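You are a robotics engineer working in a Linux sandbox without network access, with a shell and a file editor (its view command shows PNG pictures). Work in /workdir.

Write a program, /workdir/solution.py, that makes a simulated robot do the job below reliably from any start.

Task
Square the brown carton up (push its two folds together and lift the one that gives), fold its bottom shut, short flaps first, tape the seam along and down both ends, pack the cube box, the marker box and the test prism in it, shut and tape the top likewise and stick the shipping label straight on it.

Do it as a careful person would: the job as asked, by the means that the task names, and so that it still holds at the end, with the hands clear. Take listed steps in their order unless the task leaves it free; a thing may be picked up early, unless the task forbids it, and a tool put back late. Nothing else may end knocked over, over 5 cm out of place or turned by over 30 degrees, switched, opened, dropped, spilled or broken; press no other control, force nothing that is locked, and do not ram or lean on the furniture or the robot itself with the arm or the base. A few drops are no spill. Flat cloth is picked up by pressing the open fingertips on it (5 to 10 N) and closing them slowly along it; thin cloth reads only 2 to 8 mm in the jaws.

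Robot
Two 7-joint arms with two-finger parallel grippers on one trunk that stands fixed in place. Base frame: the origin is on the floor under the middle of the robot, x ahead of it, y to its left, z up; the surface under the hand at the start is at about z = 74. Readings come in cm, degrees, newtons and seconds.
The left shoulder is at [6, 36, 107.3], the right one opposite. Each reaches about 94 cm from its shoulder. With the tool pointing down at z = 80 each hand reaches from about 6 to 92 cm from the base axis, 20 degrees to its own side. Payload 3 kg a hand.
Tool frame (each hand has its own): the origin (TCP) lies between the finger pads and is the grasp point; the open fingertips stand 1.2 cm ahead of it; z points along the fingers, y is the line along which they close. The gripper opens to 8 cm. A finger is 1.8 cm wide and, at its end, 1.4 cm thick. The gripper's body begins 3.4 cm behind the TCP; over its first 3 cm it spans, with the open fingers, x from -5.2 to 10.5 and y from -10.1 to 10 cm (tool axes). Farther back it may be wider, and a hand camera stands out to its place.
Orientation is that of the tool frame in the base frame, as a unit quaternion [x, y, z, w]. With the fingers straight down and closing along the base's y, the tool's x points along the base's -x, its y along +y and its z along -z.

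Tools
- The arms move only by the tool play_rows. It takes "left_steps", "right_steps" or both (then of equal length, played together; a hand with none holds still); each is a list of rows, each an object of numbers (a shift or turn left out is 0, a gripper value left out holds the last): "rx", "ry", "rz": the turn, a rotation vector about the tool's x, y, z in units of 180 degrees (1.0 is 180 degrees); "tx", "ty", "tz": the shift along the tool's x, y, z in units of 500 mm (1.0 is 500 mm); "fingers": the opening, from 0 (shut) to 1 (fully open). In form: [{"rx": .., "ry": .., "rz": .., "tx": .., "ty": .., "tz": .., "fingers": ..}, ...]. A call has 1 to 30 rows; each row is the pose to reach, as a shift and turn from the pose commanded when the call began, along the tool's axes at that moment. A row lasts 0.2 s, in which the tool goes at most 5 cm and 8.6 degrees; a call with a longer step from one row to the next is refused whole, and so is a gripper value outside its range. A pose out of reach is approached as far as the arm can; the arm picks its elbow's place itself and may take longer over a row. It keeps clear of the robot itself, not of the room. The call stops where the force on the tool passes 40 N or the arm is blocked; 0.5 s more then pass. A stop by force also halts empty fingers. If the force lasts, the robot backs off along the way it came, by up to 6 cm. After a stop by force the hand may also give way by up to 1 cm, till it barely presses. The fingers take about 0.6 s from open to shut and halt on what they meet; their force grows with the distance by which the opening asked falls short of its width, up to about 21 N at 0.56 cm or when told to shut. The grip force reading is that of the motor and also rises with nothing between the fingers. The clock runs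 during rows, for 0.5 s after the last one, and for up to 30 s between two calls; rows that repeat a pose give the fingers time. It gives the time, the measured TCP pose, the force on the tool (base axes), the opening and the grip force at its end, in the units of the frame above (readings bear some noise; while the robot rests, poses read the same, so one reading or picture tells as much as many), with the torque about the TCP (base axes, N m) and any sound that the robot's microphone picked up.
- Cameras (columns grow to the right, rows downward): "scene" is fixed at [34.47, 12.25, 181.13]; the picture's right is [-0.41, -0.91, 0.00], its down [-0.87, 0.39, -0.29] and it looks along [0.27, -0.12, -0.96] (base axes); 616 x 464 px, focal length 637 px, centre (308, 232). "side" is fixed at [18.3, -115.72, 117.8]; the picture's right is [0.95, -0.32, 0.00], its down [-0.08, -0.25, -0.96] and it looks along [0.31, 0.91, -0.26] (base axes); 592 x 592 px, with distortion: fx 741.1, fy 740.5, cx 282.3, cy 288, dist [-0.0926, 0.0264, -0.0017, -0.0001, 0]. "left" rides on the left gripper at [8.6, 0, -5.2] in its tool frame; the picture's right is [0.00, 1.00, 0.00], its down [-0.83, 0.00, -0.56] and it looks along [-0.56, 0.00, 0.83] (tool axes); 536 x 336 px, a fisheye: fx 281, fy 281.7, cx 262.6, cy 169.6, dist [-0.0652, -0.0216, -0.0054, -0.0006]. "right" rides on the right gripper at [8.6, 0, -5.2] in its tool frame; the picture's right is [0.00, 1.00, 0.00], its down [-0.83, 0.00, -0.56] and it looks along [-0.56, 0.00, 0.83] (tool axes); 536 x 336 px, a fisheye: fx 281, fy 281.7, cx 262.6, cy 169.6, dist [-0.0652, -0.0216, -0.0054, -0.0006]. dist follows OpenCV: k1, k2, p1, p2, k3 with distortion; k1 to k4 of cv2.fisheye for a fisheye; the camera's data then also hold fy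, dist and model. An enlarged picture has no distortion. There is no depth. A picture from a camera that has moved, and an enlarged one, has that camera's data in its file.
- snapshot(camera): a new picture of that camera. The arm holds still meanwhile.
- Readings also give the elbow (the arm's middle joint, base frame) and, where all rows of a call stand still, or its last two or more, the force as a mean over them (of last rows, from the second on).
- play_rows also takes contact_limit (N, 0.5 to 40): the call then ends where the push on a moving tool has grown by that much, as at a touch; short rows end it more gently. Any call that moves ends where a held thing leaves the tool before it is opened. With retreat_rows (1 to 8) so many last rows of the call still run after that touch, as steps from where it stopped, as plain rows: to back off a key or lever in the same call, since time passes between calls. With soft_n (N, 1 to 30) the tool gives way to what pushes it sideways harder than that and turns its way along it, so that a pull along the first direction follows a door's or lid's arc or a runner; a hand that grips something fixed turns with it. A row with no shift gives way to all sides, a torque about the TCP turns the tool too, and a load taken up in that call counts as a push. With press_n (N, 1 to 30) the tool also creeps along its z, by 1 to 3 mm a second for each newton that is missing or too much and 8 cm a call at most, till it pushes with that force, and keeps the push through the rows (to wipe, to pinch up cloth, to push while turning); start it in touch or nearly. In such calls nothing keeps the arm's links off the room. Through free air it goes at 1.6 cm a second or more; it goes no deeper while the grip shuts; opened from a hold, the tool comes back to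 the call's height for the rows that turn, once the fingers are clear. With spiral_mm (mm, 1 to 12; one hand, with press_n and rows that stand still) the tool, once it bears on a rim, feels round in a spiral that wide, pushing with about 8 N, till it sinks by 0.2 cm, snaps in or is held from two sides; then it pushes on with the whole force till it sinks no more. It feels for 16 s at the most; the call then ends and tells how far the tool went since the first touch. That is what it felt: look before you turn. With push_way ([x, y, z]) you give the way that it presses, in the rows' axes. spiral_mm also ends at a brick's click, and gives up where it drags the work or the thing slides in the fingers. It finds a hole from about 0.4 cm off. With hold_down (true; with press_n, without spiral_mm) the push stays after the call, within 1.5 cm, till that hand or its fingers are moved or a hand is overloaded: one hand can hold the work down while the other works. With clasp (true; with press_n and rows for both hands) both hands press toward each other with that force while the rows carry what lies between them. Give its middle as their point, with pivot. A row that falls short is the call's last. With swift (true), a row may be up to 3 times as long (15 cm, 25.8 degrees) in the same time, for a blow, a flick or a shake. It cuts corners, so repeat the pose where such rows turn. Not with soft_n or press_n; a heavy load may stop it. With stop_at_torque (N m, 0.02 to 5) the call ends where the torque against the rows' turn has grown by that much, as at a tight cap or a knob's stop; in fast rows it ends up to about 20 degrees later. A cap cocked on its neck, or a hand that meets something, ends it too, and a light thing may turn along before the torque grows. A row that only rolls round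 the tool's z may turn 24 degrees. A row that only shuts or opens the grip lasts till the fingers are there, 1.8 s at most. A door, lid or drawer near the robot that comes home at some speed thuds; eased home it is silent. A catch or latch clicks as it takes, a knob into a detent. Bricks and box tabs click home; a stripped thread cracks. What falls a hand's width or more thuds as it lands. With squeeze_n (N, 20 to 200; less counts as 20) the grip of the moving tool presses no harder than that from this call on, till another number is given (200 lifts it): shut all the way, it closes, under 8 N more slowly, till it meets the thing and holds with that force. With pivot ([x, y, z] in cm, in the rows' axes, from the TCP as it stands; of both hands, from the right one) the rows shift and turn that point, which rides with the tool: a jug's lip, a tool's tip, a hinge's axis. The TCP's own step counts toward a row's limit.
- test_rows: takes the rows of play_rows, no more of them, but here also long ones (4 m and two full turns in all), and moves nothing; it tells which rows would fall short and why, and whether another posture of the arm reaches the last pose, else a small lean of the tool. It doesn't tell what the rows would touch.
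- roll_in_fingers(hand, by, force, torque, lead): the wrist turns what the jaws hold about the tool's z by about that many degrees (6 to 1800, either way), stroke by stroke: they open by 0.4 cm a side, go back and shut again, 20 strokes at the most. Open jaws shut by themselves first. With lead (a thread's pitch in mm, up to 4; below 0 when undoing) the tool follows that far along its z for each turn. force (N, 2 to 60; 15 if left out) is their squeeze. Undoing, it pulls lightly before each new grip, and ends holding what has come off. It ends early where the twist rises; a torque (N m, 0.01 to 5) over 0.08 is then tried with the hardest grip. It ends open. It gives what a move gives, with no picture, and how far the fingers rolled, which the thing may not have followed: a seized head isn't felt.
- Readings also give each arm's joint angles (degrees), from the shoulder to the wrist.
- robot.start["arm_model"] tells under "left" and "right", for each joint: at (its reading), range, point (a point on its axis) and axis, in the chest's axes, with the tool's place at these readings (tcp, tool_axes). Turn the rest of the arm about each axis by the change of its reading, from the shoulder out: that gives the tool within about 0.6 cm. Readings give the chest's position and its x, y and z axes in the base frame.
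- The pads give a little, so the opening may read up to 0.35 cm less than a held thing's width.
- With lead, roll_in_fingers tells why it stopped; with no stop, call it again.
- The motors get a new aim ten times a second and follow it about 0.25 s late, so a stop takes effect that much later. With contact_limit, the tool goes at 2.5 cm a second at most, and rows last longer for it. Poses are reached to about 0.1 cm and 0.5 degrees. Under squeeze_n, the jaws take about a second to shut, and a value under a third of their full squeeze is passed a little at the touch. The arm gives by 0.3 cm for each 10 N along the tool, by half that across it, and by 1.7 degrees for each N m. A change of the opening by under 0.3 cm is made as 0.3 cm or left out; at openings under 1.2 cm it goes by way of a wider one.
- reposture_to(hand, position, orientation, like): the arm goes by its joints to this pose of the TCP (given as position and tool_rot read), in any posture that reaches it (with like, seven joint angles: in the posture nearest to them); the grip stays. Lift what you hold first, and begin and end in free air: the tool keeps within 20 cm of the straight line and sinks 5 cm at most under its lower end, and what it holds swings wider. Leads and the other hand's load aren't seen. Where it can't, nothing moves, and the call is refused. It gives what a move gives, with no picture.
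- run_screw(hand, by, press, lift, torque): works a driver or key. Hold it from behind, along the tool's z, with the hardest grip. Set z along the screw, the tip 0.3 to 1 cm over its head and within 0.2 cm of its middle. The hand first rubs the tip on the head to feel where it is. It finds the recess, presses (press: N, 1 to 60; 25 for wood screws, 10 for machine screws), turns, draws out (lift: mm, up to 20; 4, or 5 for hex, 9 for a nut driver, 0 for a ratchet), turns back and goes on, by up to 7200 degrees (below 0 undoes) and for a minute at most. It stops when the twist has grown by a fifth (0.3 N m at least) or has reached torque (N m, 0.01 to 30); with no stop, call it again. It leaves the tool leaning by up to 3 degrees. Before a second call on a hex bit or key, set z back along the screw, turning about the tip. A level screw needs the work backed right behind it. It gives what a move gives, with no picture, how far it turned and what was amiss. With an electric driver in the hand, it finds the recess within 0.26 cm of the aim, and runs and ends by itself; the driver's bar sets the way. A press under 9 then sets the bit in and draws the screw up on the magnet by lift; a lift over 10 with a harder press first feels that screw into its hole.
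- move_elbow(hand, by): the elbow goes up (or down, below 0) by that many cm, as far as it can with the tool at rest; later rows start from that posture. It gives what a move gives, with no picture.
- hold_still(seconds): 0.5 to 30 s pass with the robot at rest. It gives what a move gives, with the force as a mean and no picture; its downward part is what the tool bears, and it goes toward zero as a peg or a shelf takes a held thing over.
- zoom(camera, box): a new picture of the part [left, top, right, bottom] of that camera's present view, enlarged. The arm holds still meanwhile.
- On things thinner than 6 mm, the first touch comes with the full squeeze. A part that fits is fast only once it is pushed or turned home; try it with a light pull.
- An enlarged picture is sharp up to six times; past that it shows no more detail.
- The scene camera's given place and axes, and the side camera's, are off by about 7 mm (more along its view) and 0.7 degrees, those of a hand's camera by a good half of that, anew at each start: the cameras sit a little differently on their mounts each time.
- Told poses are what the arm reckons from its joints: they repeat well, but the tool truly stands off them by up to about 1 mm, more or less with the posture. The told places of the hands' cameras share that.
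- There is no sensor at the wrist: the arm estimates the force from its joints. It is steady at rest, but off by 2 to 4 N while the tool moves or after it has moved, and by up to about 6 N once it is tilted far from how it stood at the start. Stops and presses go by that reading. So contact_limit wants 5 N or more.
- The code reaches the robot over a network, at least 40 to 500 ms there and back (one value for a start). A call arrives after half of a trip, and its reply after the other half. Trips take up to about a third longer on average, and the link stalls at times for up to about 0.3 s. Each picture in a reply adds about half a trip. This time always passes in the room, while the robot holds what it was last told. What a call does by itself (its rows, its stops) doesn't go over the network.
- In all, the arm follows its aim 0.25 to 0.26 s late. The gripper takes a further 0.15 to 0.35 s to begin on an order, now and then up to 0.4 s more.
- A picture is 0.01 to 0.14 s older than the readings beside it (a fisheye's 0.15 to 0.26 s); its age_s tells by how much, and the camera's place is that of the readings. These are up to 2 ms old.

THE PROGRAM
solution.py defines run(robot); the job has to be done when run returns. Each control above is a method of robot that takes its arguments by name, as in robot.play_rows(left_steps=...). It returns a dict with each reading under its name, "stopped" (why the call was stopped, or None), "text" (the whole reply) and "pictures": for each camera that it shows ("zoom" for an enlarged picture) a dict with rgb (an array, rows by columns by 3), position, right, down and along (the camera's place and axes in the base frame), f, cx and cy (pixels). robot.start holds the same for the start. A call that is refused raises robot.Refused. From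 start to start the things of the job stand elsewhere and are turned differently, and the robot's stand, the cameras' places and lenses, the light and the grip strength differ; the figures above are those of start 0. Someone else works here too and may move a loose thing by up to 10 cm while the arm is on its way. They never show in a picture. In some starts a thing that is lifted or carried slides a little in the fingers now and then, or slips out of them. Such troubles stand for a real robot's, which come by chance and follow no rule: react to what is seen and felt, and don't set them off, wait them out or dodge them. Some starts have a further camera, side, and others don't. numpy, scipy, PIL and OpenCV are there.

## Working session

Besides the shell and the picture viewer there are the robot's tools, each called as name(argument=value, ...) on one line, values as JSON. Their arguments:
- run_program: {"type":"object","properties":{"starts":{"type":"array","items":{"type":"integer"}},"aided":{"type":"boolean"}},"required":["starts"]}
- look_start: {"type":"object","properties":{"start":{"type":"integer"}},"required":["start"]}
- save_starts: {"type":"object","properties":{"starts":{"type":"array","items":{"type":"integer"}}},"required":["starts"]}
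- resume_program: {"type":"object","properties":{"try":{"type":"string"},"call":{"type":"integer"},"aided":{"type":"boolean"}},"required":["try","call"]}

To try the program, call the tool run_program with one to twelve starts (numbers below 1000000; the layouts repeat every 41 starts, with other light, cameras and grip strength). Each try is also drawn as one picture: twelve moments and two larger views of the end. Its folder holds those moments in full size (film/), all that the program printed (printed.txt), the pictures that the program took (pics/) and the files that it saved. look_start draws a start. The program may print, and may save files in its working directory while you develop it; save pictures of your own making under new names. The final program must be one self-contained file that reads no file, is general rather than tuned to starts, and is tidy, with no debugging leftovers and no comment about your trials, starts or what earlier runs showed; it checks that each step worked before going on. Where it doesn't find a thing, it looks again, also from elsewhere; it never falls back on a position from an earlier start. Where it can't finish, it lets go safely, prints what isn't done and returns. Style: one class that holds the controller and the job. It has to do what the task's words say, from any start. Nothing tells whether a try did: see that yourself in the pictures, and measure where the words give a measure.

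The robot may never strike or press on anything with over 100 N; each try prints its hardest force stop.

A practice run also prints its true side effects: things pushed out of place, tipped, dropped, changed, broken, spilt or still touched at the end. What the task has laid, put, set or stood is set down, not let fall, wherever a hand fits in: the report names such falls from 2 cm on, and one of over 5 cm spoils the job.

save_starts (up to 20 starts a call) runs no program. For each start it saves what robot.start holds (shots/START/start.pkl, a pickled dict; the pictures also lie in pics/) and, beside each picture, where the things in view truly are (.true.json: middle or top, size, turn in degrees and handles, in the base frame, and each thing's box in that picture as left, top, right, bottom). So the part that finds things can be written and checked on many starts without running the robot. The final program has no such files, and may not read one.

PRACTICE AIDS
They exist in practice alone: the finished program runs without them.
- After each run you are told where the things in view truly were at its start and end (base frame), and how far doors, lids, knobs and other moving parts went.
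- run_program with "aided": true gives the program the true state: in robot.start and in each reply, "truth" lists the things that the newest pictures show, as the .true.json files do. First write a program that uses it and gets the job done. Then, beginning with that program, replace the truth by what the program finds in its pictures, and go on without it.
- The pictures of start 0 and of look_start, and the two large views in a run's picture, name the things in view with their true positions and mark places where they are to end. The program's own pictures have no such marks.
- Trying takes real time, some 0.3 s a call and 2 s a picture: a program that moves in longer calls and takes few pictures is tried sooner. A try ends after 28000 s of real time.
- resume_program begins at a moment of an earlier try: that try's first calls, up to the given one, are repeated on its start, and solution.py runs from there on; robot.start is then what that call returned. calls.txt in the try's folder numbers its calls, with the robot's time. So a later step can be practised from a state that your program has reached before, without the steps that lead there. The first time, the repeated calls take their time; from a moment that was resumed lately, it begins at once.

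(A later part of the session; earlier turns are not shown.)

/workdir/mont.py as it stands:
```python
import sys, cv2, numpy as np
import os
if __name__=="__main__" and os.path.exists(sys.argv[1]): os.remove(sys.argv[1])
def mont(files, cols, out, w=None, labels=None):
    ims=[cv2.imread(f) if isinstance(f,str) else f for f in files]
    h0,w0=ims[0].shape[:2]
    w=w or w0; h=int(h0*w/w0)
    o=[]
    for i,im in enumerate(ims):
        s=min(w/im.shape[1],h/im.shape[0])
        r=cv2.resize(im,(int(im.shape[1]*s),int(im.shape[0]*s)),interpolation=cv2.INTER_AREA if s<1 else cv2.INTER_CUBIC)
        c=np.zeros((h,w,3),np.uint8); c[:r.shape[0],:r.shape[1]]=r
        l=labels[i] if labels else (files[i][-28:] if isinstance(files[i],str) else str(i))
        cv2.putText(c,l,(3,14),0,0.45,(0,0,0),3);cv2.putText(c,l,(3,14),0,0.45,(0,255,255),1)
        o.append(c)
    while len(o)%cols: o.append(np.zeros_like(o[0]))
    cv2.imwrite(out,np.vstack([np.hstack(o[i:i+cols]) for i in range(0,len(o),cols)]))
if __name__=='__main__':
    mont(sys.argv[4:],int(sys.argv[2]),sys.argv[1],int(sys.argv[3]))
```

```bash
cd /workdir; cat src/c_robot.py src/y_run.py
```

```text
def other(hand):
    return HANDS[hand == "left"]


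class CartonJob:
    """The controller of both arms, and the job."""

    def __init__(self, robot):
        self.robot, self.now = robot, robot.start
        origin, axes = np.array(self.now["chest position"]), np.array(self.now["chest axes"])
        self.arm = {hand: arm_model(self.now["arm_model"][hand], origin, axes) for hand in HANDS}
        self.aim = {hand: self.pose(hand) for hand in HANDS}
        self.camera = {hand: self.camera_of(hand, self.now["pictures"][hand]) for hand in HANDS}
        self.columns = [block(arm.point[0] - 15 * Z, np.eye(3), (16, 16, 44)) for arm in self.arm.values()]
        self.columns.append(block(origin - 20 * X, np.eye(3), (12, 12, 200)))
        self.things = {}
        self.near_edge, self.right_end, self.left_end = 20.0, -90.0, 70.0
        self.gun = self.gun_home = self.carton = self.label = self.leaflet = self.station = None
        self.items, self.sounds, self.barred = {}, [], []
        self.held, self.taken_at = dict.fromkeys(HANDS), {}
        self.lower, self.label_side = OPEN, 1

    # ------------------------------------------------------------ readings and plain moves

    def call(self, control, **arguments):
        reply = getattr(self.robot, control)(**arguments)
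        if "left_position" in reply:
            self.now = reply
        self.sounds += re.findall(r"\w+", " ".join(re.findall(r"heard: (.*)", reply["text"])))
        for hand in HANDS:
            emptied = self.held[hand] != "label" and self.opening(hand) < 1.5
            told = "the held thing left" in reply["text"] and f"({other(hand)} hand)" not in reply["text"]
            if self.held[hand] and (emptied or told):
                name = self.held[hand]
                self.carry(hand)
                self.aim = {each: self.pose(each) for each in HANDS}
                raise Stopped(f"the {name} slipped out of the hand")
        return reply

    def pose(self, hand):
        return vec(*self.now[hand + "_position"]), Rotation.from_quat(self.now[hand + "_tool_rot"]).as_matrix()

    def joints(self, hand):
        return vec(*self.now[hand + "_joint angles"])

    def force(self, hand):
        return vec(*self.now.get(hand + "_mean force", self.now[hand + "_force"]))

    def opening(self, hand):
        return self.now[hand + "_grip_width"]

    def wait(self, seconds):
        self.call("hold_still", seconds=seconds)

    def try_move(self, step=3.5, swing=7.5, rest=2, options=None, **paths):
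        """Take the hands through poses, each with an opening or not; gives the reason if they stopped."""
        count = max(len(path) for path in paths.values())
        paths = {hand: [self.aim[hand], *path] + [path[-1]] * (count - len(path)) for hand, path in paths.items()}
        rows = {hand: path[1:] + path[-1:] * rest for hand, path in in_steps(paths, step, swing).items()}
        while any(rows.values()):
            size = min(next((i for i, row in enumerate(path[:30]) if angle_between(self.aim[hand][1], row[1]) > 160),
                            min(len(path), 30)) for hand, path in rows.items())
            steps = {hand + "_steps": [self.row(hand, *row) for row in path[:size]] for hand, path in rows.items()}
            try:
                reply = self.call("play_rows", **steps, **(options or {}))
            except self.robot.Refused as refusal:
                return str(refusal)
            stopped, short = reply["stopped"], "out of reach" in reply["text"]
            self.aim.update({hand: self.pose(hand) if stopped or short else rows[hand][size - 1][:2]
                             for hand in (HANDS if stopped else rows)})
            if stopped:
                brushed = re.search(r"row (\d+) \(\w+ hand\): the held thing left", stopped)
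                if not brushed:
                    return stopped
                size = int(brushed[1])
            misses = re.findall(r"short by ([\d.]+) cm and ([\d.]+) degrees", reply["text"])
            if short and max((float(cm) + float(degrees) / 4 for cm, degrees in misses), default=1) >= 1:
                return "a pose is out of reach"
            rows = {hand: path[size:] for hand, path in rows.items()}
        return None

    def move(self, **arguments):
        trouble = self.try_move(**arguments)
        if trouble:
            raise Stopped(f"a move was stopped ({trouble})")

    def attempt(self, action, *arguments, **named):
        """Do an action; if it is stopped, take the hands clear. Tells whether it ran to its end."""
        try:
            action(*arguments, **named)
        except Stopped:
            self.back_off()
            return False
        return True

    def back_off(self):
        """Draw the hands back along their fingers, and up; a thing that slips out meanwhile is looked for later."""
        for hand in HANDS[::-1]:
            position, axes = self.aim[hand]
            back, clear = position - 3 * axes[:, 2], TABLE + (38 if self.held[hand] == "tape gun" else 27)
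            with suppress(Stopped):
                if self.held[hand] is None and self.now[hand + "_gripper_force"] > 5:
                    self.try_move(**{hand: [(position, axes, min(self.opening(hand) + 2.5, 8))]})
                if position[2] < clear:
                    self.try_move(step=1.5, **{hand: [(back, axes), (back + Z * max(clear - back[2], 0), axes)]})

    def row(self, hand, position, axes, opening=None):
        start, start_axes = self.aim[hand]
        shift = start_axes.T @ (position - start) / 50
        twist = Rotation.from_matrix(start_axes.T @ axes).as_rotvec() / np.pi
        row = dict(zip(("tx", "ty", "tz", "rx", "ry", "rz"), map(float, (*shift, *twist))))
        return row if opening is None else {**row, "fingers": float(opening) / 8}

    def grip(self, **openings):
        self.move(**{hand: [(*self.aim[hand], opening)] for hand, opening in openings.items()})

    def withdraw(self, step=2.5, **shifts):
        self.move(step=step, rest=0, **{hand: [shifted(self.aim[hand], by)] for hand, by in shifts.items()})

    # ------------------------------------------------------------ choosing postures and getting there

    def boxes(self, *without):
        return [box for name, boxes in self.things.items() if name not in without for box in boxes]

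    def room_gap(self, hand, q, count=None, past_other=False):
        """Least gap to the room of the first `count` spheres of the arm, for each posture."""
        arm = self.arm[hand]
        balls, radius = arm_balls(arm, q)[..., :count, :], arm.radius[:count]
        gap = np.minimum(self.left_end + WALL_GAP - balls[..., 1], balls[..., 2] - TABLE)
        for box in self.boxes():
            gap = np.minimum(gap, distance_to(balls, box))
        for i, column in enumerate(self.columns):
            first = 7 if i == HANDS.index(hand) else 0
            gap[..., first:] = np.minimum(gap[..., first:], distance_to(balls[..., first:, :], column))
        gap = np.minimum((gap - radius).min(-1), (arm.limits[3, 1] - 8 - q[..., 3]) / 2)
        if count is None:
            own = ball_gap(balls[..., LINK_BALLS + 2:, :], radius[LINK_BALLS + 2:], balls[..., :8, :], radius[:8])
            gap = np.minimum(gap, 2 + own.min((-1, -2)))
        if past_other:
            second = self.arm[other(hand)]
            fixed = arm_balls(second, self.joints(other(hand)))
            gap = np.minimum(gap, ball_gap(balls, radius, fixed, second.radius).min((-1, -2)) - 1.5)
        return gap

    def rate(self, hand, poses, q):
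        """The joint traces along the poses from the postures q, and what each costs in room, joint range and speed."""
        arm = self.arm[hand]
        trace, short = follow(arm, q, poses)
        margin = np.minimum(trace - arm.limits[:, 0], arm.limits[:, 1] - trace).min((0, 2))
        speed = np.abs(np.diff(trace, axis=0, prepend=trace[:1])).max((0, 2))
        gap = self.room_gap(hand, trace, LINK_BALLS).min(0)
        strain = np.maximum([4 - gap, 4 - margin / 5, speed / 5 - 3], 0) ** 2
        stiffness = 0.06 / (agility(arm, trace).min(0) ** 2 + 0.002)
        detour = np.abs(q - self.joints(hand)) @ (1, 1, 1, 0.5, 0.6, 0.5, 0.3) / 150 + 25 * self.is_barred(hand, q)
        return trace, strain.sum(0) + stiffness + 100 * np.maximum(short - 0.3, 0) + detour

    def is_barred(self, hand, q):
        """For each posture, whether it is like one to which the arm has just found no way."""
        return sum(np.abs(q - goal).max(1) < 30 for each, goal in self.barred if each == hand) > 0

    def ways(self, hand, poses, scatter=None):
        """The best joint traces along the poses and their costs; `scatter` keeps them near the present posture."""
        arm, now, random = self.arm[hand], self.joints(hand), np.random.default_rng(0)

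        def round_about(q, degrees):
            return solve(arm, q + random.normal(0, degrees, q.shape), poses[0], 10)[0]

        if scatter is not None:
            q = np.vstack([now, round_about(np.tile(now, (40, 1)), scatter)]) if scatter else now[None]
            trace, cost = self.rate(hand, poses, q[np.abs(q - now).max(1) <= 2 * scatter])
            best = np.argsort(cost)[:24]
            return trace[:, best], cost[best]
        q = postures(arm, poses[0], now)
        if not len(q):
            return np.tile(now, (len(poses), 1, 1)), vec(1e4)
        trace, cost = self.rate(hand, poses, q)
        if 7 < cost.min() < 500:
            more = self.rate(hand, poses, round_about(np.repeat(q[np.argsort(cost)[:5]], 12, 0), 7))
            trace, cost = np.hstack([trace, more[0]]), np.hstack([cost, more[1]])
        order = np.argsort(cost)
        best = order[np.sort(np.unique(np.round(trace[0, order] / 24), axis=0, return_index=True)[1])][:24]
        return trace[:, best], cost[best]

    def plan(self, keep=None, **paths):
        """The cost of the best postures from which the hands can follow the paths, and the traces of those postures.

        `keep` tells for a hand within how many degrees of its present posture it has to begin.
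        """
        count = max(len(path) for path in paths.values())
        poses = in_steps({hand: list(path) + [path[-1]] * (count - len(path)) for hand, path in paths.items()}, 4.5, 9)
        found = {hand: self.ways(hand, path, (keep or {}).get(hand)) for hand, path in poses.items()}
        if len(found) == 1:
            (hand, (trace, cost)), = found.items()
            return cost[0], {hand: trace[:, 0]}
        (left, left_cost), (right, right_cost) = found["left"], found["right"]
        some = np.linspace(0, len(left) - 1, min(len(left), 40)).astype(int)
        gap = ball_gap(arm_balls(self.arm["left"], left[some])[:, :, None], self.arm["left"].radius,
                       arm_balls(self.arm["right"], right[some])[:, None], self.arm["right"].radius)
        gap[..., LINK_BALLS:, LINK_BALLS:] = gap[..., LINK_BALLS - 3:, -8:] = gap[..., -8:, LINK_BALLS - 3:] = 99
        cost = left_cost[:, None] + right_cost + np.maximum(5 - gap.min((0, 3, 4)), 0) ** 2
        i, j = np.unravel_index(cost.argmin(), cost.shape)
        return cost[i, j], {"left": left[:, i], "right": right[:, j]}

    def prepare(self, *choices):
        """Bring the hands to the start of the best of these sets of paths; gives its number."""
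        for _ in range(4):
            plans = [self.plan(**paths) for paths in choices]
            best = int(np.argmin([cost for cost, _ in plans]))
            cost, traces = plans[best]
            if cost > 60:
                raise RuntimeError("the arms have no posture for the next move")
            if len(traces) == 1:
                (hand, trace), = traces.items()
                if self.room_gap(hand, trace, past_other=True).min() < min(3, self.room_gap(hand, trace).min()):
                    self.retire(other(hand))
            if self.travel({hand: trace[0] for hand, trace in traces.items()}):
                self.aim.update({hand: self.pose(hand) for hand in traces})
                return best
        raise RuntimeError("an arm finds no clear way")

    def first_in_reach(self, choices):
        """The first of these sets of paths that the arms follow with ease, or else the best."""
        costs = []
        for paths in choices:
            costs.append(self.plan(**paths)[0])
            if costs[-1] < 20:
                break
        return choices[int(np.argmin(costs))]

    def swing_elbow(self, hand, *moves):
        """With the tool at rest, raise or lower the elbow to where the arm makes the coming moves best."""
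        arm = self.arm[hand]
        paths = joined({each: [self.aim[each]] for each in HANDS}, *moves)
        best = self.plan({hand: 15, other(hand): 0}, **paths)[1][hand][0]
        axes, shift = chain(arm, np.array([self.joints(hand), best]))
        rise = np.diff((axes[:, 3] @ arm.point[3] + shift[:, 3])[:, 2])[0]
        if abs(rise) > 1:
            self.call("move_elbow", hand=hand, by=float(rise))

    def route(self, hand, goal, seed=0):
        """Postures by way of which the arm gets to the goal clear of everything, or None."""
        arm, start, random = self.arm[hand], self.joints(hand), np.random.default_rng(seed)
        ends = self.room_gap(hand, np.array([start, goal]), past_other=True)
        if ends[1] < min(0.5, self.room_gap(hand, goal[None])[0]):
            return None
        knots = np.linspace(start, goal, 4)[None]
        for scatter in (0, 25, 15, 40, 15, 8)[seed > 0:]:
            knots = np.repeat(knots, 100 if scatter else 1, 0)
            own, shared = (random.normal(size=(len(knots) - 1, count, 7)) for count in (2, 1))
            knots[1:, 1:3] += scatter * (0.6 * own + 0.8 * shared) * vec(1, 0.7, 1, 0.7, 1, 1, 1)
            knots[:, 1:3] = np.clip(knots[:, 1:3], arm.limits[:, 0] + 5, arm.limits[:, 1] - 5)
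            q = np.concatenate([np.linspace(knots[:, i], knots[:, i + 1], 9, axis=1) for i in range(3)], 1)
            way = np.cumsum(np.abs(np.diff(q, axis=1, prepend=q[:, :1])).max(2), 1)
            wanted = np.minimum(3.5, np.minimum(ends[0] + way / 20, ends[1] + (way[:, -1:] - way) / 20))
            lack = np.maximum(wanted - self.room_gap(hand, q, past_other=True), 0).max(1)
            lack[0] += seed > 0 and scatter == 25
            best = np.argmin(lack * 100 + way[:, -1])
            knots = knots[best:best + 1]
            if lack[best] < 0.5:
                return knots[0] if scatter else knots[0, ::3]
        return knots[0] if lack[best] < 2 else None

    def travel(self, goals):
        """Bring the arms into these postures in turn, making room if need be; tells whether they got there."""
        orders = dict.fromkeys((tuple(goals), tuple(goals)[::-1]))
        for make_room in (False, True):
            for order in orders:
                if make_room:
                    self.retire(other(order[0]))
                failed = next((hand for hand in order if not self.go_round(hand, goals[hand])), None)
                if not failed:
                    self.barred.clear()
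                    return True
        self.barred.append((failed, goals[failed]))
        return False

    def go_round(self, hand, goal):
        """Take the arm to the posture by a clear route, if it has one that the robot accepts."""
        for seed in range(5):
            knots = self.route(hand, goal, seed)
            if knots is None:
                return False
            try:
                for a, b in zip(knots, knots[1:]):
                    self.swing(hand, a, b)
            except self.robot.Refused:
                continue
            except Stopped:
                self.barred.append((hand, goal))
                raise
            return True
        return False

    def swing(self, hand, a, b):
        """Go by the joints from posture a to b, in legs that keep near a straight line."""
        arm = self.arm[hand]
        points = [tool_pose(arm, q)[0] for q in (a, (a + b) / 2, b)]
        bow = np.linalg.norm(points[1] - (points[0] + points[2]) / 2)
        if bow > 6 or points[1][2] < min(points[0][2], points[2][2]) - 2 or np.abs(b - a)[:6].max() > 80:
            self.swing(hand, a, (a + b) / 2)
            self.swing(hand, (a + b) / 2, b)
        elif np.abs(b - self.joints(hand)).max() > 0.7:
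            position, axes = tool_pose(arm, b)
            reply = self.call("reposture_to", hand=hand, position=position.tolist(), like=b.tolist(),
                              orientation=Rotation.from_matrix(axes).as_quat().tolist())
            self.aim[hand] = self.pose(hand)
            if reply["stopped"]:
                raise Stopped(f"an arm was stopped on its way ({reply['stopped']})")

    def lookout(self, hand, target):
        """A pose, out of the other hand's way, whose camera looks at the target."""
        side = unit(vec(-16, 26 if hand == "left" else -26, 0))
        return vec(*target[:2], TABLE + 41) + side * 27, frame(leaning(side, 8), x=side)

    def lookout_posture(self, hand, target):
        arm = self.arm[hand]
        q = postures(arm, self.lookout(hand, target), arm.zero)
        cost = np.abs(q - arm.zero) @ (1, 1, 1, 0.5, 1, 0.5, 0.3) + 20 * np.maximum(4 - self.room_gap(hand, q), 0) ** 2
        return q[np.argmin(cost + 300 * self.is_barred(hand, q))]

    def go_to_lookouts(self):
        for _ in range(4):
            try:
                if self.travel({hand: self.lookout_posture(hand, self.station.at) for hand in HANDS}):
                    return
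            except Stopped:
                self.back_off()
        raise RuntimeError("an arm finds no clear way")

    def retire(self, hand):
        """Take the arm out to its own side, if it finds a way."""
        self.go_round(hand, self.lookout_posture(hand, vec(58, 5 if hand == "left" else -25, 0)))

    def carry(self, hand, name=None, balls=()):
        """Note what the hand holds, with spheres (place in the tool frame, radius) that cover it."""
        arm = self.arm[hand]
        self.held[hand], self.taken_at[hand] = name, self.aim[hand]
        for i, (at, radius) in enumerate((list(balls) + HAND_BALLS[-8:])[:8]):
            arm.ball[i - 8], arm.radius[i - 8] = arm.tcp + arm.tool @ at, radius
        self.things.pop(name, None)


    # ------------------------------------------------------------ the job

    def put_back(self, hand):
        """Set what the hand holds down where it was taken."""
        if self.held[hand]:
            pose = self.taken_at[hand]
            self.prepare({hand: [shifted(pose, 14 * Z), pose]})
            self.try_move(step=0.5, options={"contact_limit": 8}, **{hand: [pose]})
            self.carry(hand)
            self.grip(**{hand: min(self.opening(hand) + 2.5, 8)})
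            self.back_off()

    def tidy_up(self):
        """Put the gun back where it lay, and take the hands away."""
        if self.gun_home:
            self.bring_gun_to(self.gun_home)
            self.go_to_lookouts()

    def give_up(self):
        for action in (self.back_off, lambda: self.put_back("left"), lambda: self.put_back("right"), self.tidy_up):
            with suppress(RuntimeError, self.robot.Refused):
                action()

    def steps(self):
        return {
            "find the things": self.survey,
            "make room": self.make_room,
            "square the carton up": self.square_up,
            "stand it bottom up": lambda: self.stand_up(OPEN),
            "spread the bottom's long flaps": self.spread_long_flaps,
            "fold the bottom's short flaps": self.fold_short_flaps,
            "fold the bottom's long flaps": self.fold_long_flaps,
            "tape the bottom": self.tape,
            "turn the carton over": self.turn_over,
            "pack it": self.pack,
            "fold the top's short flaps": self.fold_short_flaps,
            "fold the top's long flaps": self.fold_long_flaps,
            "tape the top": self.tape,
            "stick the label on": self.put_label_on,
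            "put the tape gun back": self.tidy_up,
        }

    def run(self):
        steps = self.steps()
        for number, step in enumerate(steps.values()):
            try:
                step()
            except (RuntimeError, self.robot.Refused) as trouble:
                self.give_up()
                print(f"Stopped, as {trouble}. Not done: {'; '.join(list(steps)[number:])}.")
                return
        print("The carton is packed, taped and labelled.")


def run(robot):
    CartonJob(robot).run()
```

View /workdir/runs/092_start140/film.png

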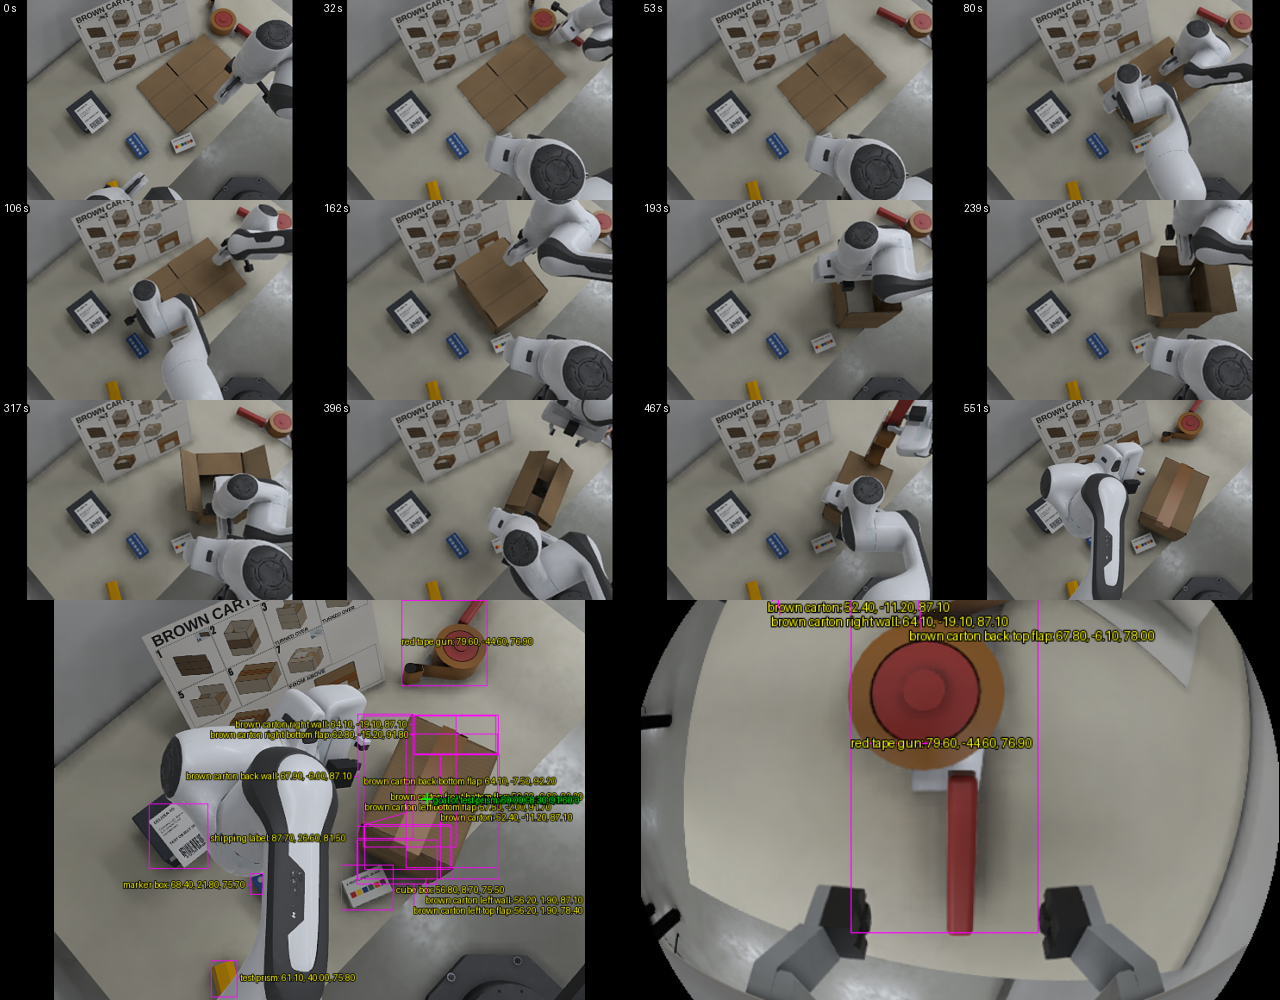

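View /workdir/runs/092_start128/film.png

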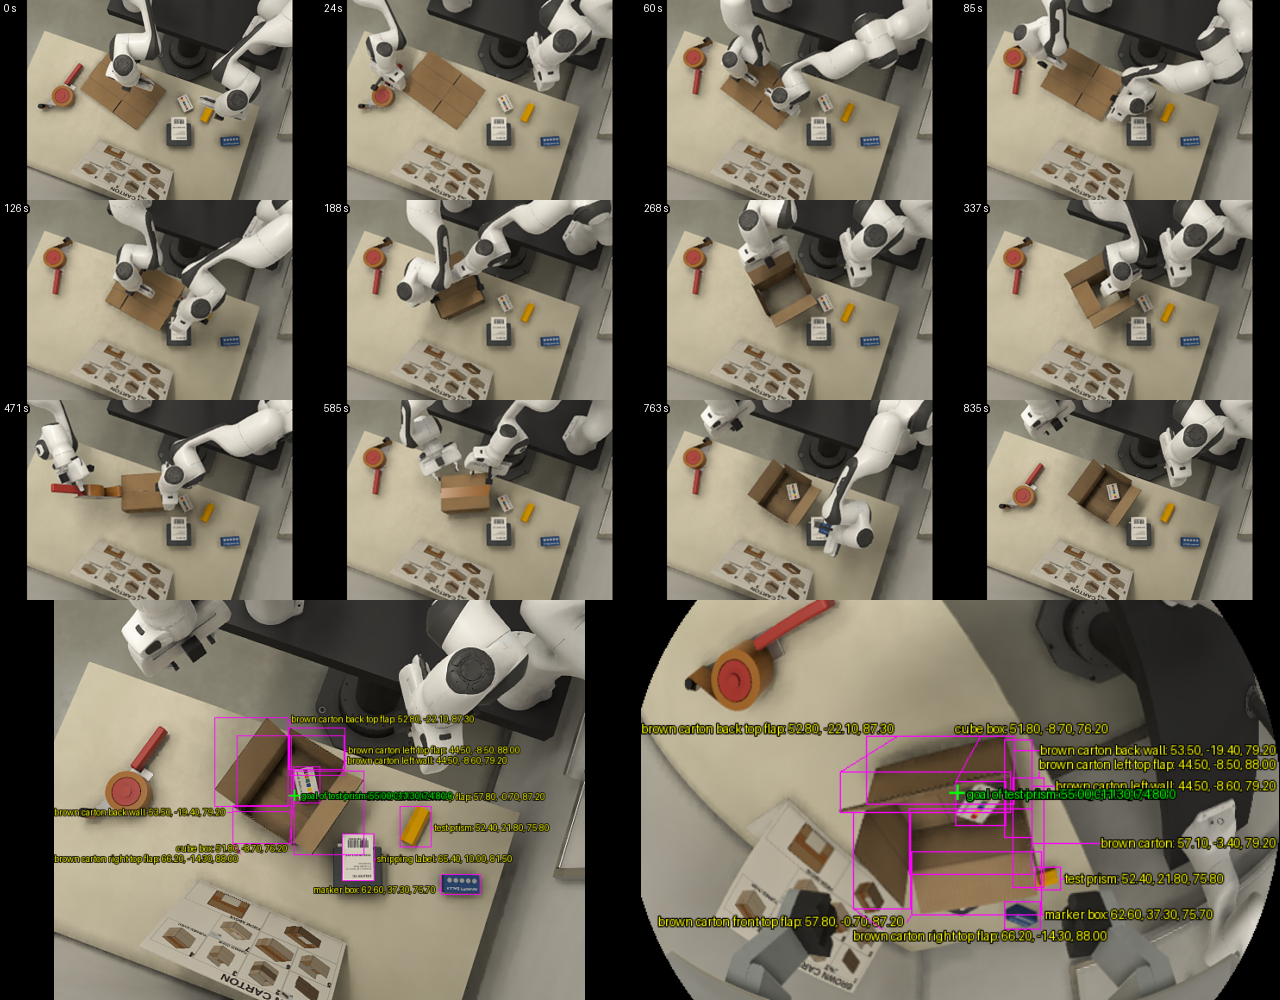

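```bash
cd /workdir; ls runs/092_start140 runs/092_start140/film; ls runs/092_start140/pics | grep png | tail -12; tail -50 runs/092_start140/calls.txt | cut -c1-200
```

```text
runs/092_start140:
calls.txt
film
film.png
pics
printed.txt
solution.py

runs/092_start140/film:
00_0s.png
01_32s.png
02_53s.png
03_80s.png
04_106s.png
05_162s.png
06_193s.png
07_239s.png
08_317s.png
09_396s.png
10_467s.png
11_551s.png
125_zoom.png
126_zoom.png
142_zoom.png
143_zoom.png
159_zoom.png
160_zoom.png
171_zoom.png
172_zoom.png
175_right.png
189_right.png
191_right.png
219_right.png
135 401.1 s reposture_to
136 402.6 s hold_still
137 403.1 s zoom
138 403.8 s zoom
139 407.4 s reposture_to
140 409.1 s play_rows
141 409.7 s snapshot
142 413.9 s reposture_to
143 416.8 s reposture_to
144 418.9 s reposture_to
145 421.1 s reposture_to
146 424.6 s play_rows
147 426.8 s play_rows
148 431.3 s play_rows
149 433.3 s play_rows
150 440.3 s play_rows
151 442.3 s play_rows
152 445.3 s play_rows
153 445.7 s snapshot
154 448.4 s play_rows
155 448.9 s snapshot
156 454.4 s play_rows
157 461.2 s play_rows
158 463.1 s move_elbow
159 467.3 s play_rows
160 468.9 s play_rows
161 471.6 s play_rows
162 476.3 s play_rows
163 483.2 s play_rows
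164 486.6 s play_rows
165 489.2 s play_rows
166 494.4 s play_rows
167 501.4 s play_rows
168 506.6 s play_rows
169 510.2 s play_rows
170 517.3 s play_rows
171 518.5 s play_rows
172 521.8 s play_rows
173 524.2 s play_rows
174 528.5 s play_rows
175 530.5 s play_rows
176 532.5 s play_rows
177 534.8 s reposture_to
178 537.0 s reposture_to
179 539.3 s play_rows
180 539.7 s snapshot
181 543.2 s reposture_to
182 545.6 s play_rows
183 549.1 s play_rows
184 550.4 s play_rows
```

```bash
cd /workdir; cat src/h_pack.py;  ls runs/092_start128/pics | grep png | tail -22; tail -60 runs/092_start128/calls.txt | cut -c1-200
```

```text
    # ------------------------------------------------------------ packing

    @staticmethod
    def at_item(name, item, end):
        """The tool's pose when it holds the item, with the camera raised over that end (1 or -1) of it."""
        return item.at + Z * PACKING[name].grip, frame(leaning(-end * item.u, PACKING_LEAN), x=end * item.u)

    def ways_to_take(self, name, item, margin):
        """The left hand's ways down to the item that are in reach and leave that much room for hand and item."""
        length, width, boxes = *ITEMS[name][:2], self.boxes(name)
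        half_rim = ((-length / 2, width / 2), (length / 2, width / 2), (-1, width / 2 + 2.5), (1, width / 2 + 2.5))
        rim = [(x, y * side, z) for x, y in half_rim for side in (-1, 1) for z in (1.5, FEEDER_HEIGHT)]
        if min(distance_to(item.at + rim @ item.axes.T, box).min() for box in boxes) < margin - 0.3:
            return []
        grasps = [self.at_item(name, item, end) for end in (1, -1)]
        ways = [{"left": [shifted(grasp, 13 * Z), grasp]} for grasp in grasps if hand_gap([grasp], boxes) > margin]
        return [way for way in ways if self.plan(**way)[0] < 25]

    def way_to_free_place(self, name):
        """The shortest clear way over the table to a place where the item can be taken, or None."""
        item, half, boxes = self.items[name], vec(*ITEMS[name][:2]) / 2, self.boxes(name)
        room = min(self.footprint_gap(item, -half, half, boxes), 0.5) - 0.1
        shoulder = self.arm["left"].point[1]
        reach = max(np.linalg.norm(item.at - shoulder), 82)
        moves = [(far, by) for far in (3, 5, 7, 10, 14, 19) for by in (0, 30, -30, 60, -60, 90, -90)]
        for far, by in sorted(moves, key=lambda move: move[0] + abs(move[1]) / 7):
            for shift in disc(0, 0, far, 0)[::2]:
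                way = [place(*(item.at + share * shift)[:2], item.yaw + share * by) for share in np.linspace(0, 1, 6)]
                if (self.on_table(way[-1].at - 4 * X + 3 * Y) and np.linalg.norm(way[-1].at - shoulder) < reach
                        and self.ways_to_take(name, way[-1], 1.2)
                        and min(self.footprint_gap(spot, -half, half, boxes) for spot in way) > room):
                    return way
        return None

    def drag_item(self, name, way):
        """Press both fingertips on the item and slide it along the way; the hand leans back only if it has to."""
        length, _, height = ITEMS[name][:3]

        def path(yaw, lean):
            def pose(spot, back, up):
                ahead = turn(Z, yaw) @ spot.u
                axes = frame(leaning(-ahead, lean), x=ahead)
                return spot.at + (back, 0, height + up) - axes @ (-0.9 * (lean > 0), 0, TIP), axes, opening

            opening = np.interp(abs(sin(yaw)), (0.5, 1), (0, length - 4))
            return [pose(way[0], -4, 8), pose(way[0], 0, 1), *(pose(spot, 0, -0.35) for spot in way),
                    pose(way[-1], 0, 1), pose(way[-1], -4, 8)]

        holds = [(yaw, lean) for lean in (0, 30) for yaw in (90, -90, 0, 180, 30, -30, 150, -150)]
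        holds.sort(key=lambda hold: hold[1] / 20 - min(hand_gap(path(*hold), self.boxes(name)), 0.2))
        poses = self.first_in_reach([{"left": path(*hold)} for hold in holds])["left"]
        self.prepare({"left": poses})
        self.move(step=2, left=poses[:2])
        self.move(step=0.3, left=poses[2:3])
        self.move(step=0.6, swing=5, left=poses[3:-1])
        self.note_item(name, way[-1])
        self.move(step=2, left=[(*poses[-1][:2], 8)])

    def in_carton(self, along, height, roll=0.0):
        """The tool's pose in the carton: the camera over the near long wall, the wrist clear of the short flap.

        A roll swings the fingers toward the near end.
        """
        carton = self.carton
        away = turn(Z, -12) @ carton.v
        return (carton.at + carton.u * along - 0.7 * carton.v + Z * height,
                turn(away, roll) @ frame(leaning(away, PACKING_LEAN), x=-away))

    def look_for_item(self, name):
        """Search the left part of the table from several places."""
        for x, y in ((0, 14), (0, 30), (16, 22), (0, -5)):
            axes = frame(leaning(X, 15), x=-X)
            self.prepare({"left": [(vec(max(self.near_edge + 14, 50) + x, y, TABLE + 34), axes)]})
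            self.wait(0.5)
            item = self.find_item([self.picture("left")], name)
            if item:
                return item
        raise Unseen(f"the {name} is not to be seen")

    def hover_over_item(self, name):
        """Bring the left hand over the item, as it lies now; gives the pose that takes it."""
        for margin in (0.3, 0.3, 0.3, 0.3, 0, -1, -2, -3):
            if name not in self.items:
                self.note_item(name, self.look_for_item(name))
            before = self.items[name]
            ways = self.ways_to_take(name, before, margin)
            above = ways or [{"left": [shifted(self.at_item(name, before, end), 13 * Z)]} for end in (1, -1)]
            if ways or min(self.plan(**way)[0] for way in above) < 60:
                self.prepare(*above)
                self.wait(0.5)
                item = self.find_item([self.picture("left")], name)
            else:
                item = self.look_for_item(name)
            if item is None:
                del self.items[name]
                continue
            self.note_item(name, item)
            if np.linalg.norm(item.at - before.at) < 1 and abs(wrap(item.yaw - before.yaw, 180)) < 10:
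                if ways:
                    return self.at_item(name, item, np.sign(item.u @ self.aim["left"][1][:, 0]))
                way = self.way_to_free_place(name)
                if way:
                    self.drag_item(name, way)
        raise Stopped(f"the {name} does not lie still")

    def take_item(self, name):
        length, width = ITEMS[name][:2]
        grasp = self.hover_over_item(name)
        self.move(step=2.5, left=[(*shifted(grasp, 5 * Z), min(width + 3, 8))])
        self.move(step=0.5, options={"contact_limit": 10}, left=[grasp])
        self.grip(left=0)
        if not -0.8 < self.opening("left") - width < 0.4:
            self.grip(left=8)
            raise Stopped(f"the {name} is not in the hand")
        along = grasp[1].T @ self.items.pop(name).u
        self.carry("left", name, [(along * length * share, 3) for share in (-0.3, 0, 0.3)])
        self.withdraw(left=14 * Z)

    def stow_item(self, name):
        """Set the held item down in the carton; one that goes to the end is pushed on, to make room for the next."""
        spot, carton = PACKING[name], self.carton
        height = spot.floor + spot.grip * cos(spot.roll) + ITEMS[name][1] / 2 * sin(spot.roll) + 0.2
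        path = [self.in_carton(0, 26), self.in_carton(0, 14), self.in_carton(0, height + 3),
                self.in_carton(spot.along, height + 1.5, spot.roll), self.in_carton(spot.along, height, spot.roll)]
        push = [self.in_carton(0, 6.5), self.in_carton(1.7, 6, -13), self.in_carton(1.7, 3.5, -13),
                self.in_carton(0.4, 3.4)]
        solids = standing_at(carton.shape[::3] + carton.shape[2::3], *carton.at[:2], carton.yaw)
        self.things["carton"] = [slab(solid) for solid in solids]
        self.prepare({"left": path + push * (spot.roll > 0)})
        self.move(step=0.5, swing=3, options={"contact_limit": 15}, left=path[1:-1])
        self.try_move(step=0.3, options={"contact_limit": 8}, left=path[-1:])
        self.carry("left")
        self.grip(left=ITEMS[name][1] + 0.9)
        self.move(step=1, swing=4, left=path[:1:-1])
        if spot.roll:
            self.move(step=1, swing=4, left=[(*pose, 0) for pose in push[:2]])
            self.try_move(step=0.4, options={"contact_limit": 8}, left=push[2:3])
            self.move(step=0.4, swing=2, left=[(*push[3], 2)] + [(*push[3], opening) for opening in range(3, 9)])
            self.grip(left=6)
        self.move(step=2, left=path[1::-1])

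    def lies_in_carton(self, name):
        """Look down into the carton for the item's colour."""
        carton = self.carton
        self.prepare({"left": [(carton.at - 2 * carton.v + 33 * Z, frame(leaning(carton.v, 25), x=-carton.v))]})
        self.grip(left=8)
        view = self.picture("left")
        floor = np.stack(np.meshgrid(np.arange(-10, 10, 0.5), np.arange(-7, 7, 0.5), [4]), -1)[:, :, 0]
        return sample(colour_mask(view, *ITEMS[name][3]),
                      project(view, carton.at + floor @ carton.axes.T)).sum() / 4 > 8

    def pack_item(self, name):
        for _ in range(5):
            if self.held["left"] or self.attempt(self.take_item, name):
                self.attempt(self.stow_item, name)
                self.look_at_upright(self.lower, self.carton.flaps)
                if not self.held["left"] and self.lies_in_carton(name):
                    return
        raise RuntimeError(f"the {name} could not be packed")

    def pack(self):
        self.spread_long_flaps()
        for name in PACKING:
            self.pack_item(name)
272_left.png
275_right.png
292_zoom.png
293_zoom.png
307_zoom.png
308_zoom.png
320_zoom.png
321_zoom.png
324_left.png
337_left.png
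359_zoom.png
360_zoom.png
362_left.png
363_right.png
366_left.png
370_left.png
383_zoom.png
384_zoom.png
386_left.png
387_right.png
393_right.png
407_right.png
303 720.9 s play_rows
304 723.7 s play_rows
305 724.8 s play_rows
306 727.5 s play_rows
307 729.1 s play_rows
308 733.1 s play_rows
309 736.2 s reposture_to
310 737.3 s hold_still
311 737.4 s zoom
312 737.5 s zoom
313 738.9 s hold_still
314 739.0 s snapshot
315 739.1 s snapshot
316 744.5 s reposture_to
317 746.3 s play_rows
318 746.4 s snapshot
319 748.8 s reposture_to
320 750.4 s reposture_to
321 751.5 s hold_still
322 751.5 s snapshot
323 754.3 s play_rows
324 757.3 s play_rows
325 759.4 s play_rows
326 761.1 s play_rows
327 763.3 s reposture_to
328 764.7 s reposture_to
329 772.1 s play_rows
330 775.4 s play_rows
331 779.1 s play_rows
332 783.0 s reposture_to
333 784.1 s hold_still
334 784.1 s zoom
335 784.3 s zoom
336 785.6 s hold_still
337 785.7 s snapshot
338 785.9 s snapshot
339 788.9 s reposture_to
340 790.9 s reposture_to
341 793.4 s play_rows
342 796.2 s reposture_to
343 798.1 s play_rows
344 798.2 s snapshot
345 800.3 s reposture_to
346 801.9 s reposture_to
347 803.3 s reposture_to
348 804.9 s reposture_to
349 807.2 s play_rows
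350 808.8 s play_rows
351 815.4 s play_rows
352 819.6 s play_rows
353 821.2 s play_rows
354 822.6 s play_rows
355 824.0 s reposture_to
356 825.6 s play_rows
357 825.7 s snapshot
358 827.8 s reposture_to
359 829.7 s reposture_to
360 831.4 s reposture_to
361 832.9 s reposture_to
362 835.3 s reposture_to
```

```bash
cd /workdir; P=runs/092_start128/pics; python mont.py v/a.png 4 400 $P/359_zoom.png $P/360_zoom.png $P/362_left.png $P/363_right.png $P/366_left.png $P/370_left.png $P/383_zoom.png $P/384_zoom.png $P/386_left.png $P/387_right.png runs/092_start128/film/10*.png $P/337_left.png; sed -n 270,303p runs/092_start128/calls.txt | tr '\n' ';'; head -3 runs/092_start128/calls.txt
```

```text
270 655.6 s reposture_to;271 657.6 s reposture_to;272 659.5 s reposture_to;273 660.6 s hold_still;274 660.7 s zoom;275 660.8 s zoom;276 664.2 s reposture_to;277 665.3 s hold_still;278 665.4 s snapshot;279 667.5 s reposture_to;280 669.0 s reposture_to;281 670.3 s reposture_to;282 672.5 s play_rows;283 674.5 s play_rows;284 678.1 s play_rows;285 680.0 s play_rows;286 682.5 s reposture_to;287 685.1 s reposture_to;288 686.7 s reposture_to;289 687.8 s hold_still;290 687.9 s snapshot;291 689.8 s play_rows;292 692.8 s play_rows;293 694.3 s play_rows;294 696.1 s play_rows;295 698.5 s reposture_to;296 700.3 s reposture_to;297 702.0 s reposture_to;298 704.2 s reposture_to;299 710.8 s play_rows;300 714.8 s play_rows;301 716.8 s play_rows;302 718.3 s play_rows;303 720.9 s play_rows;1 3.0 s play_rows
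2 3.1 s snapshot
3 3.2 s snapshot
```

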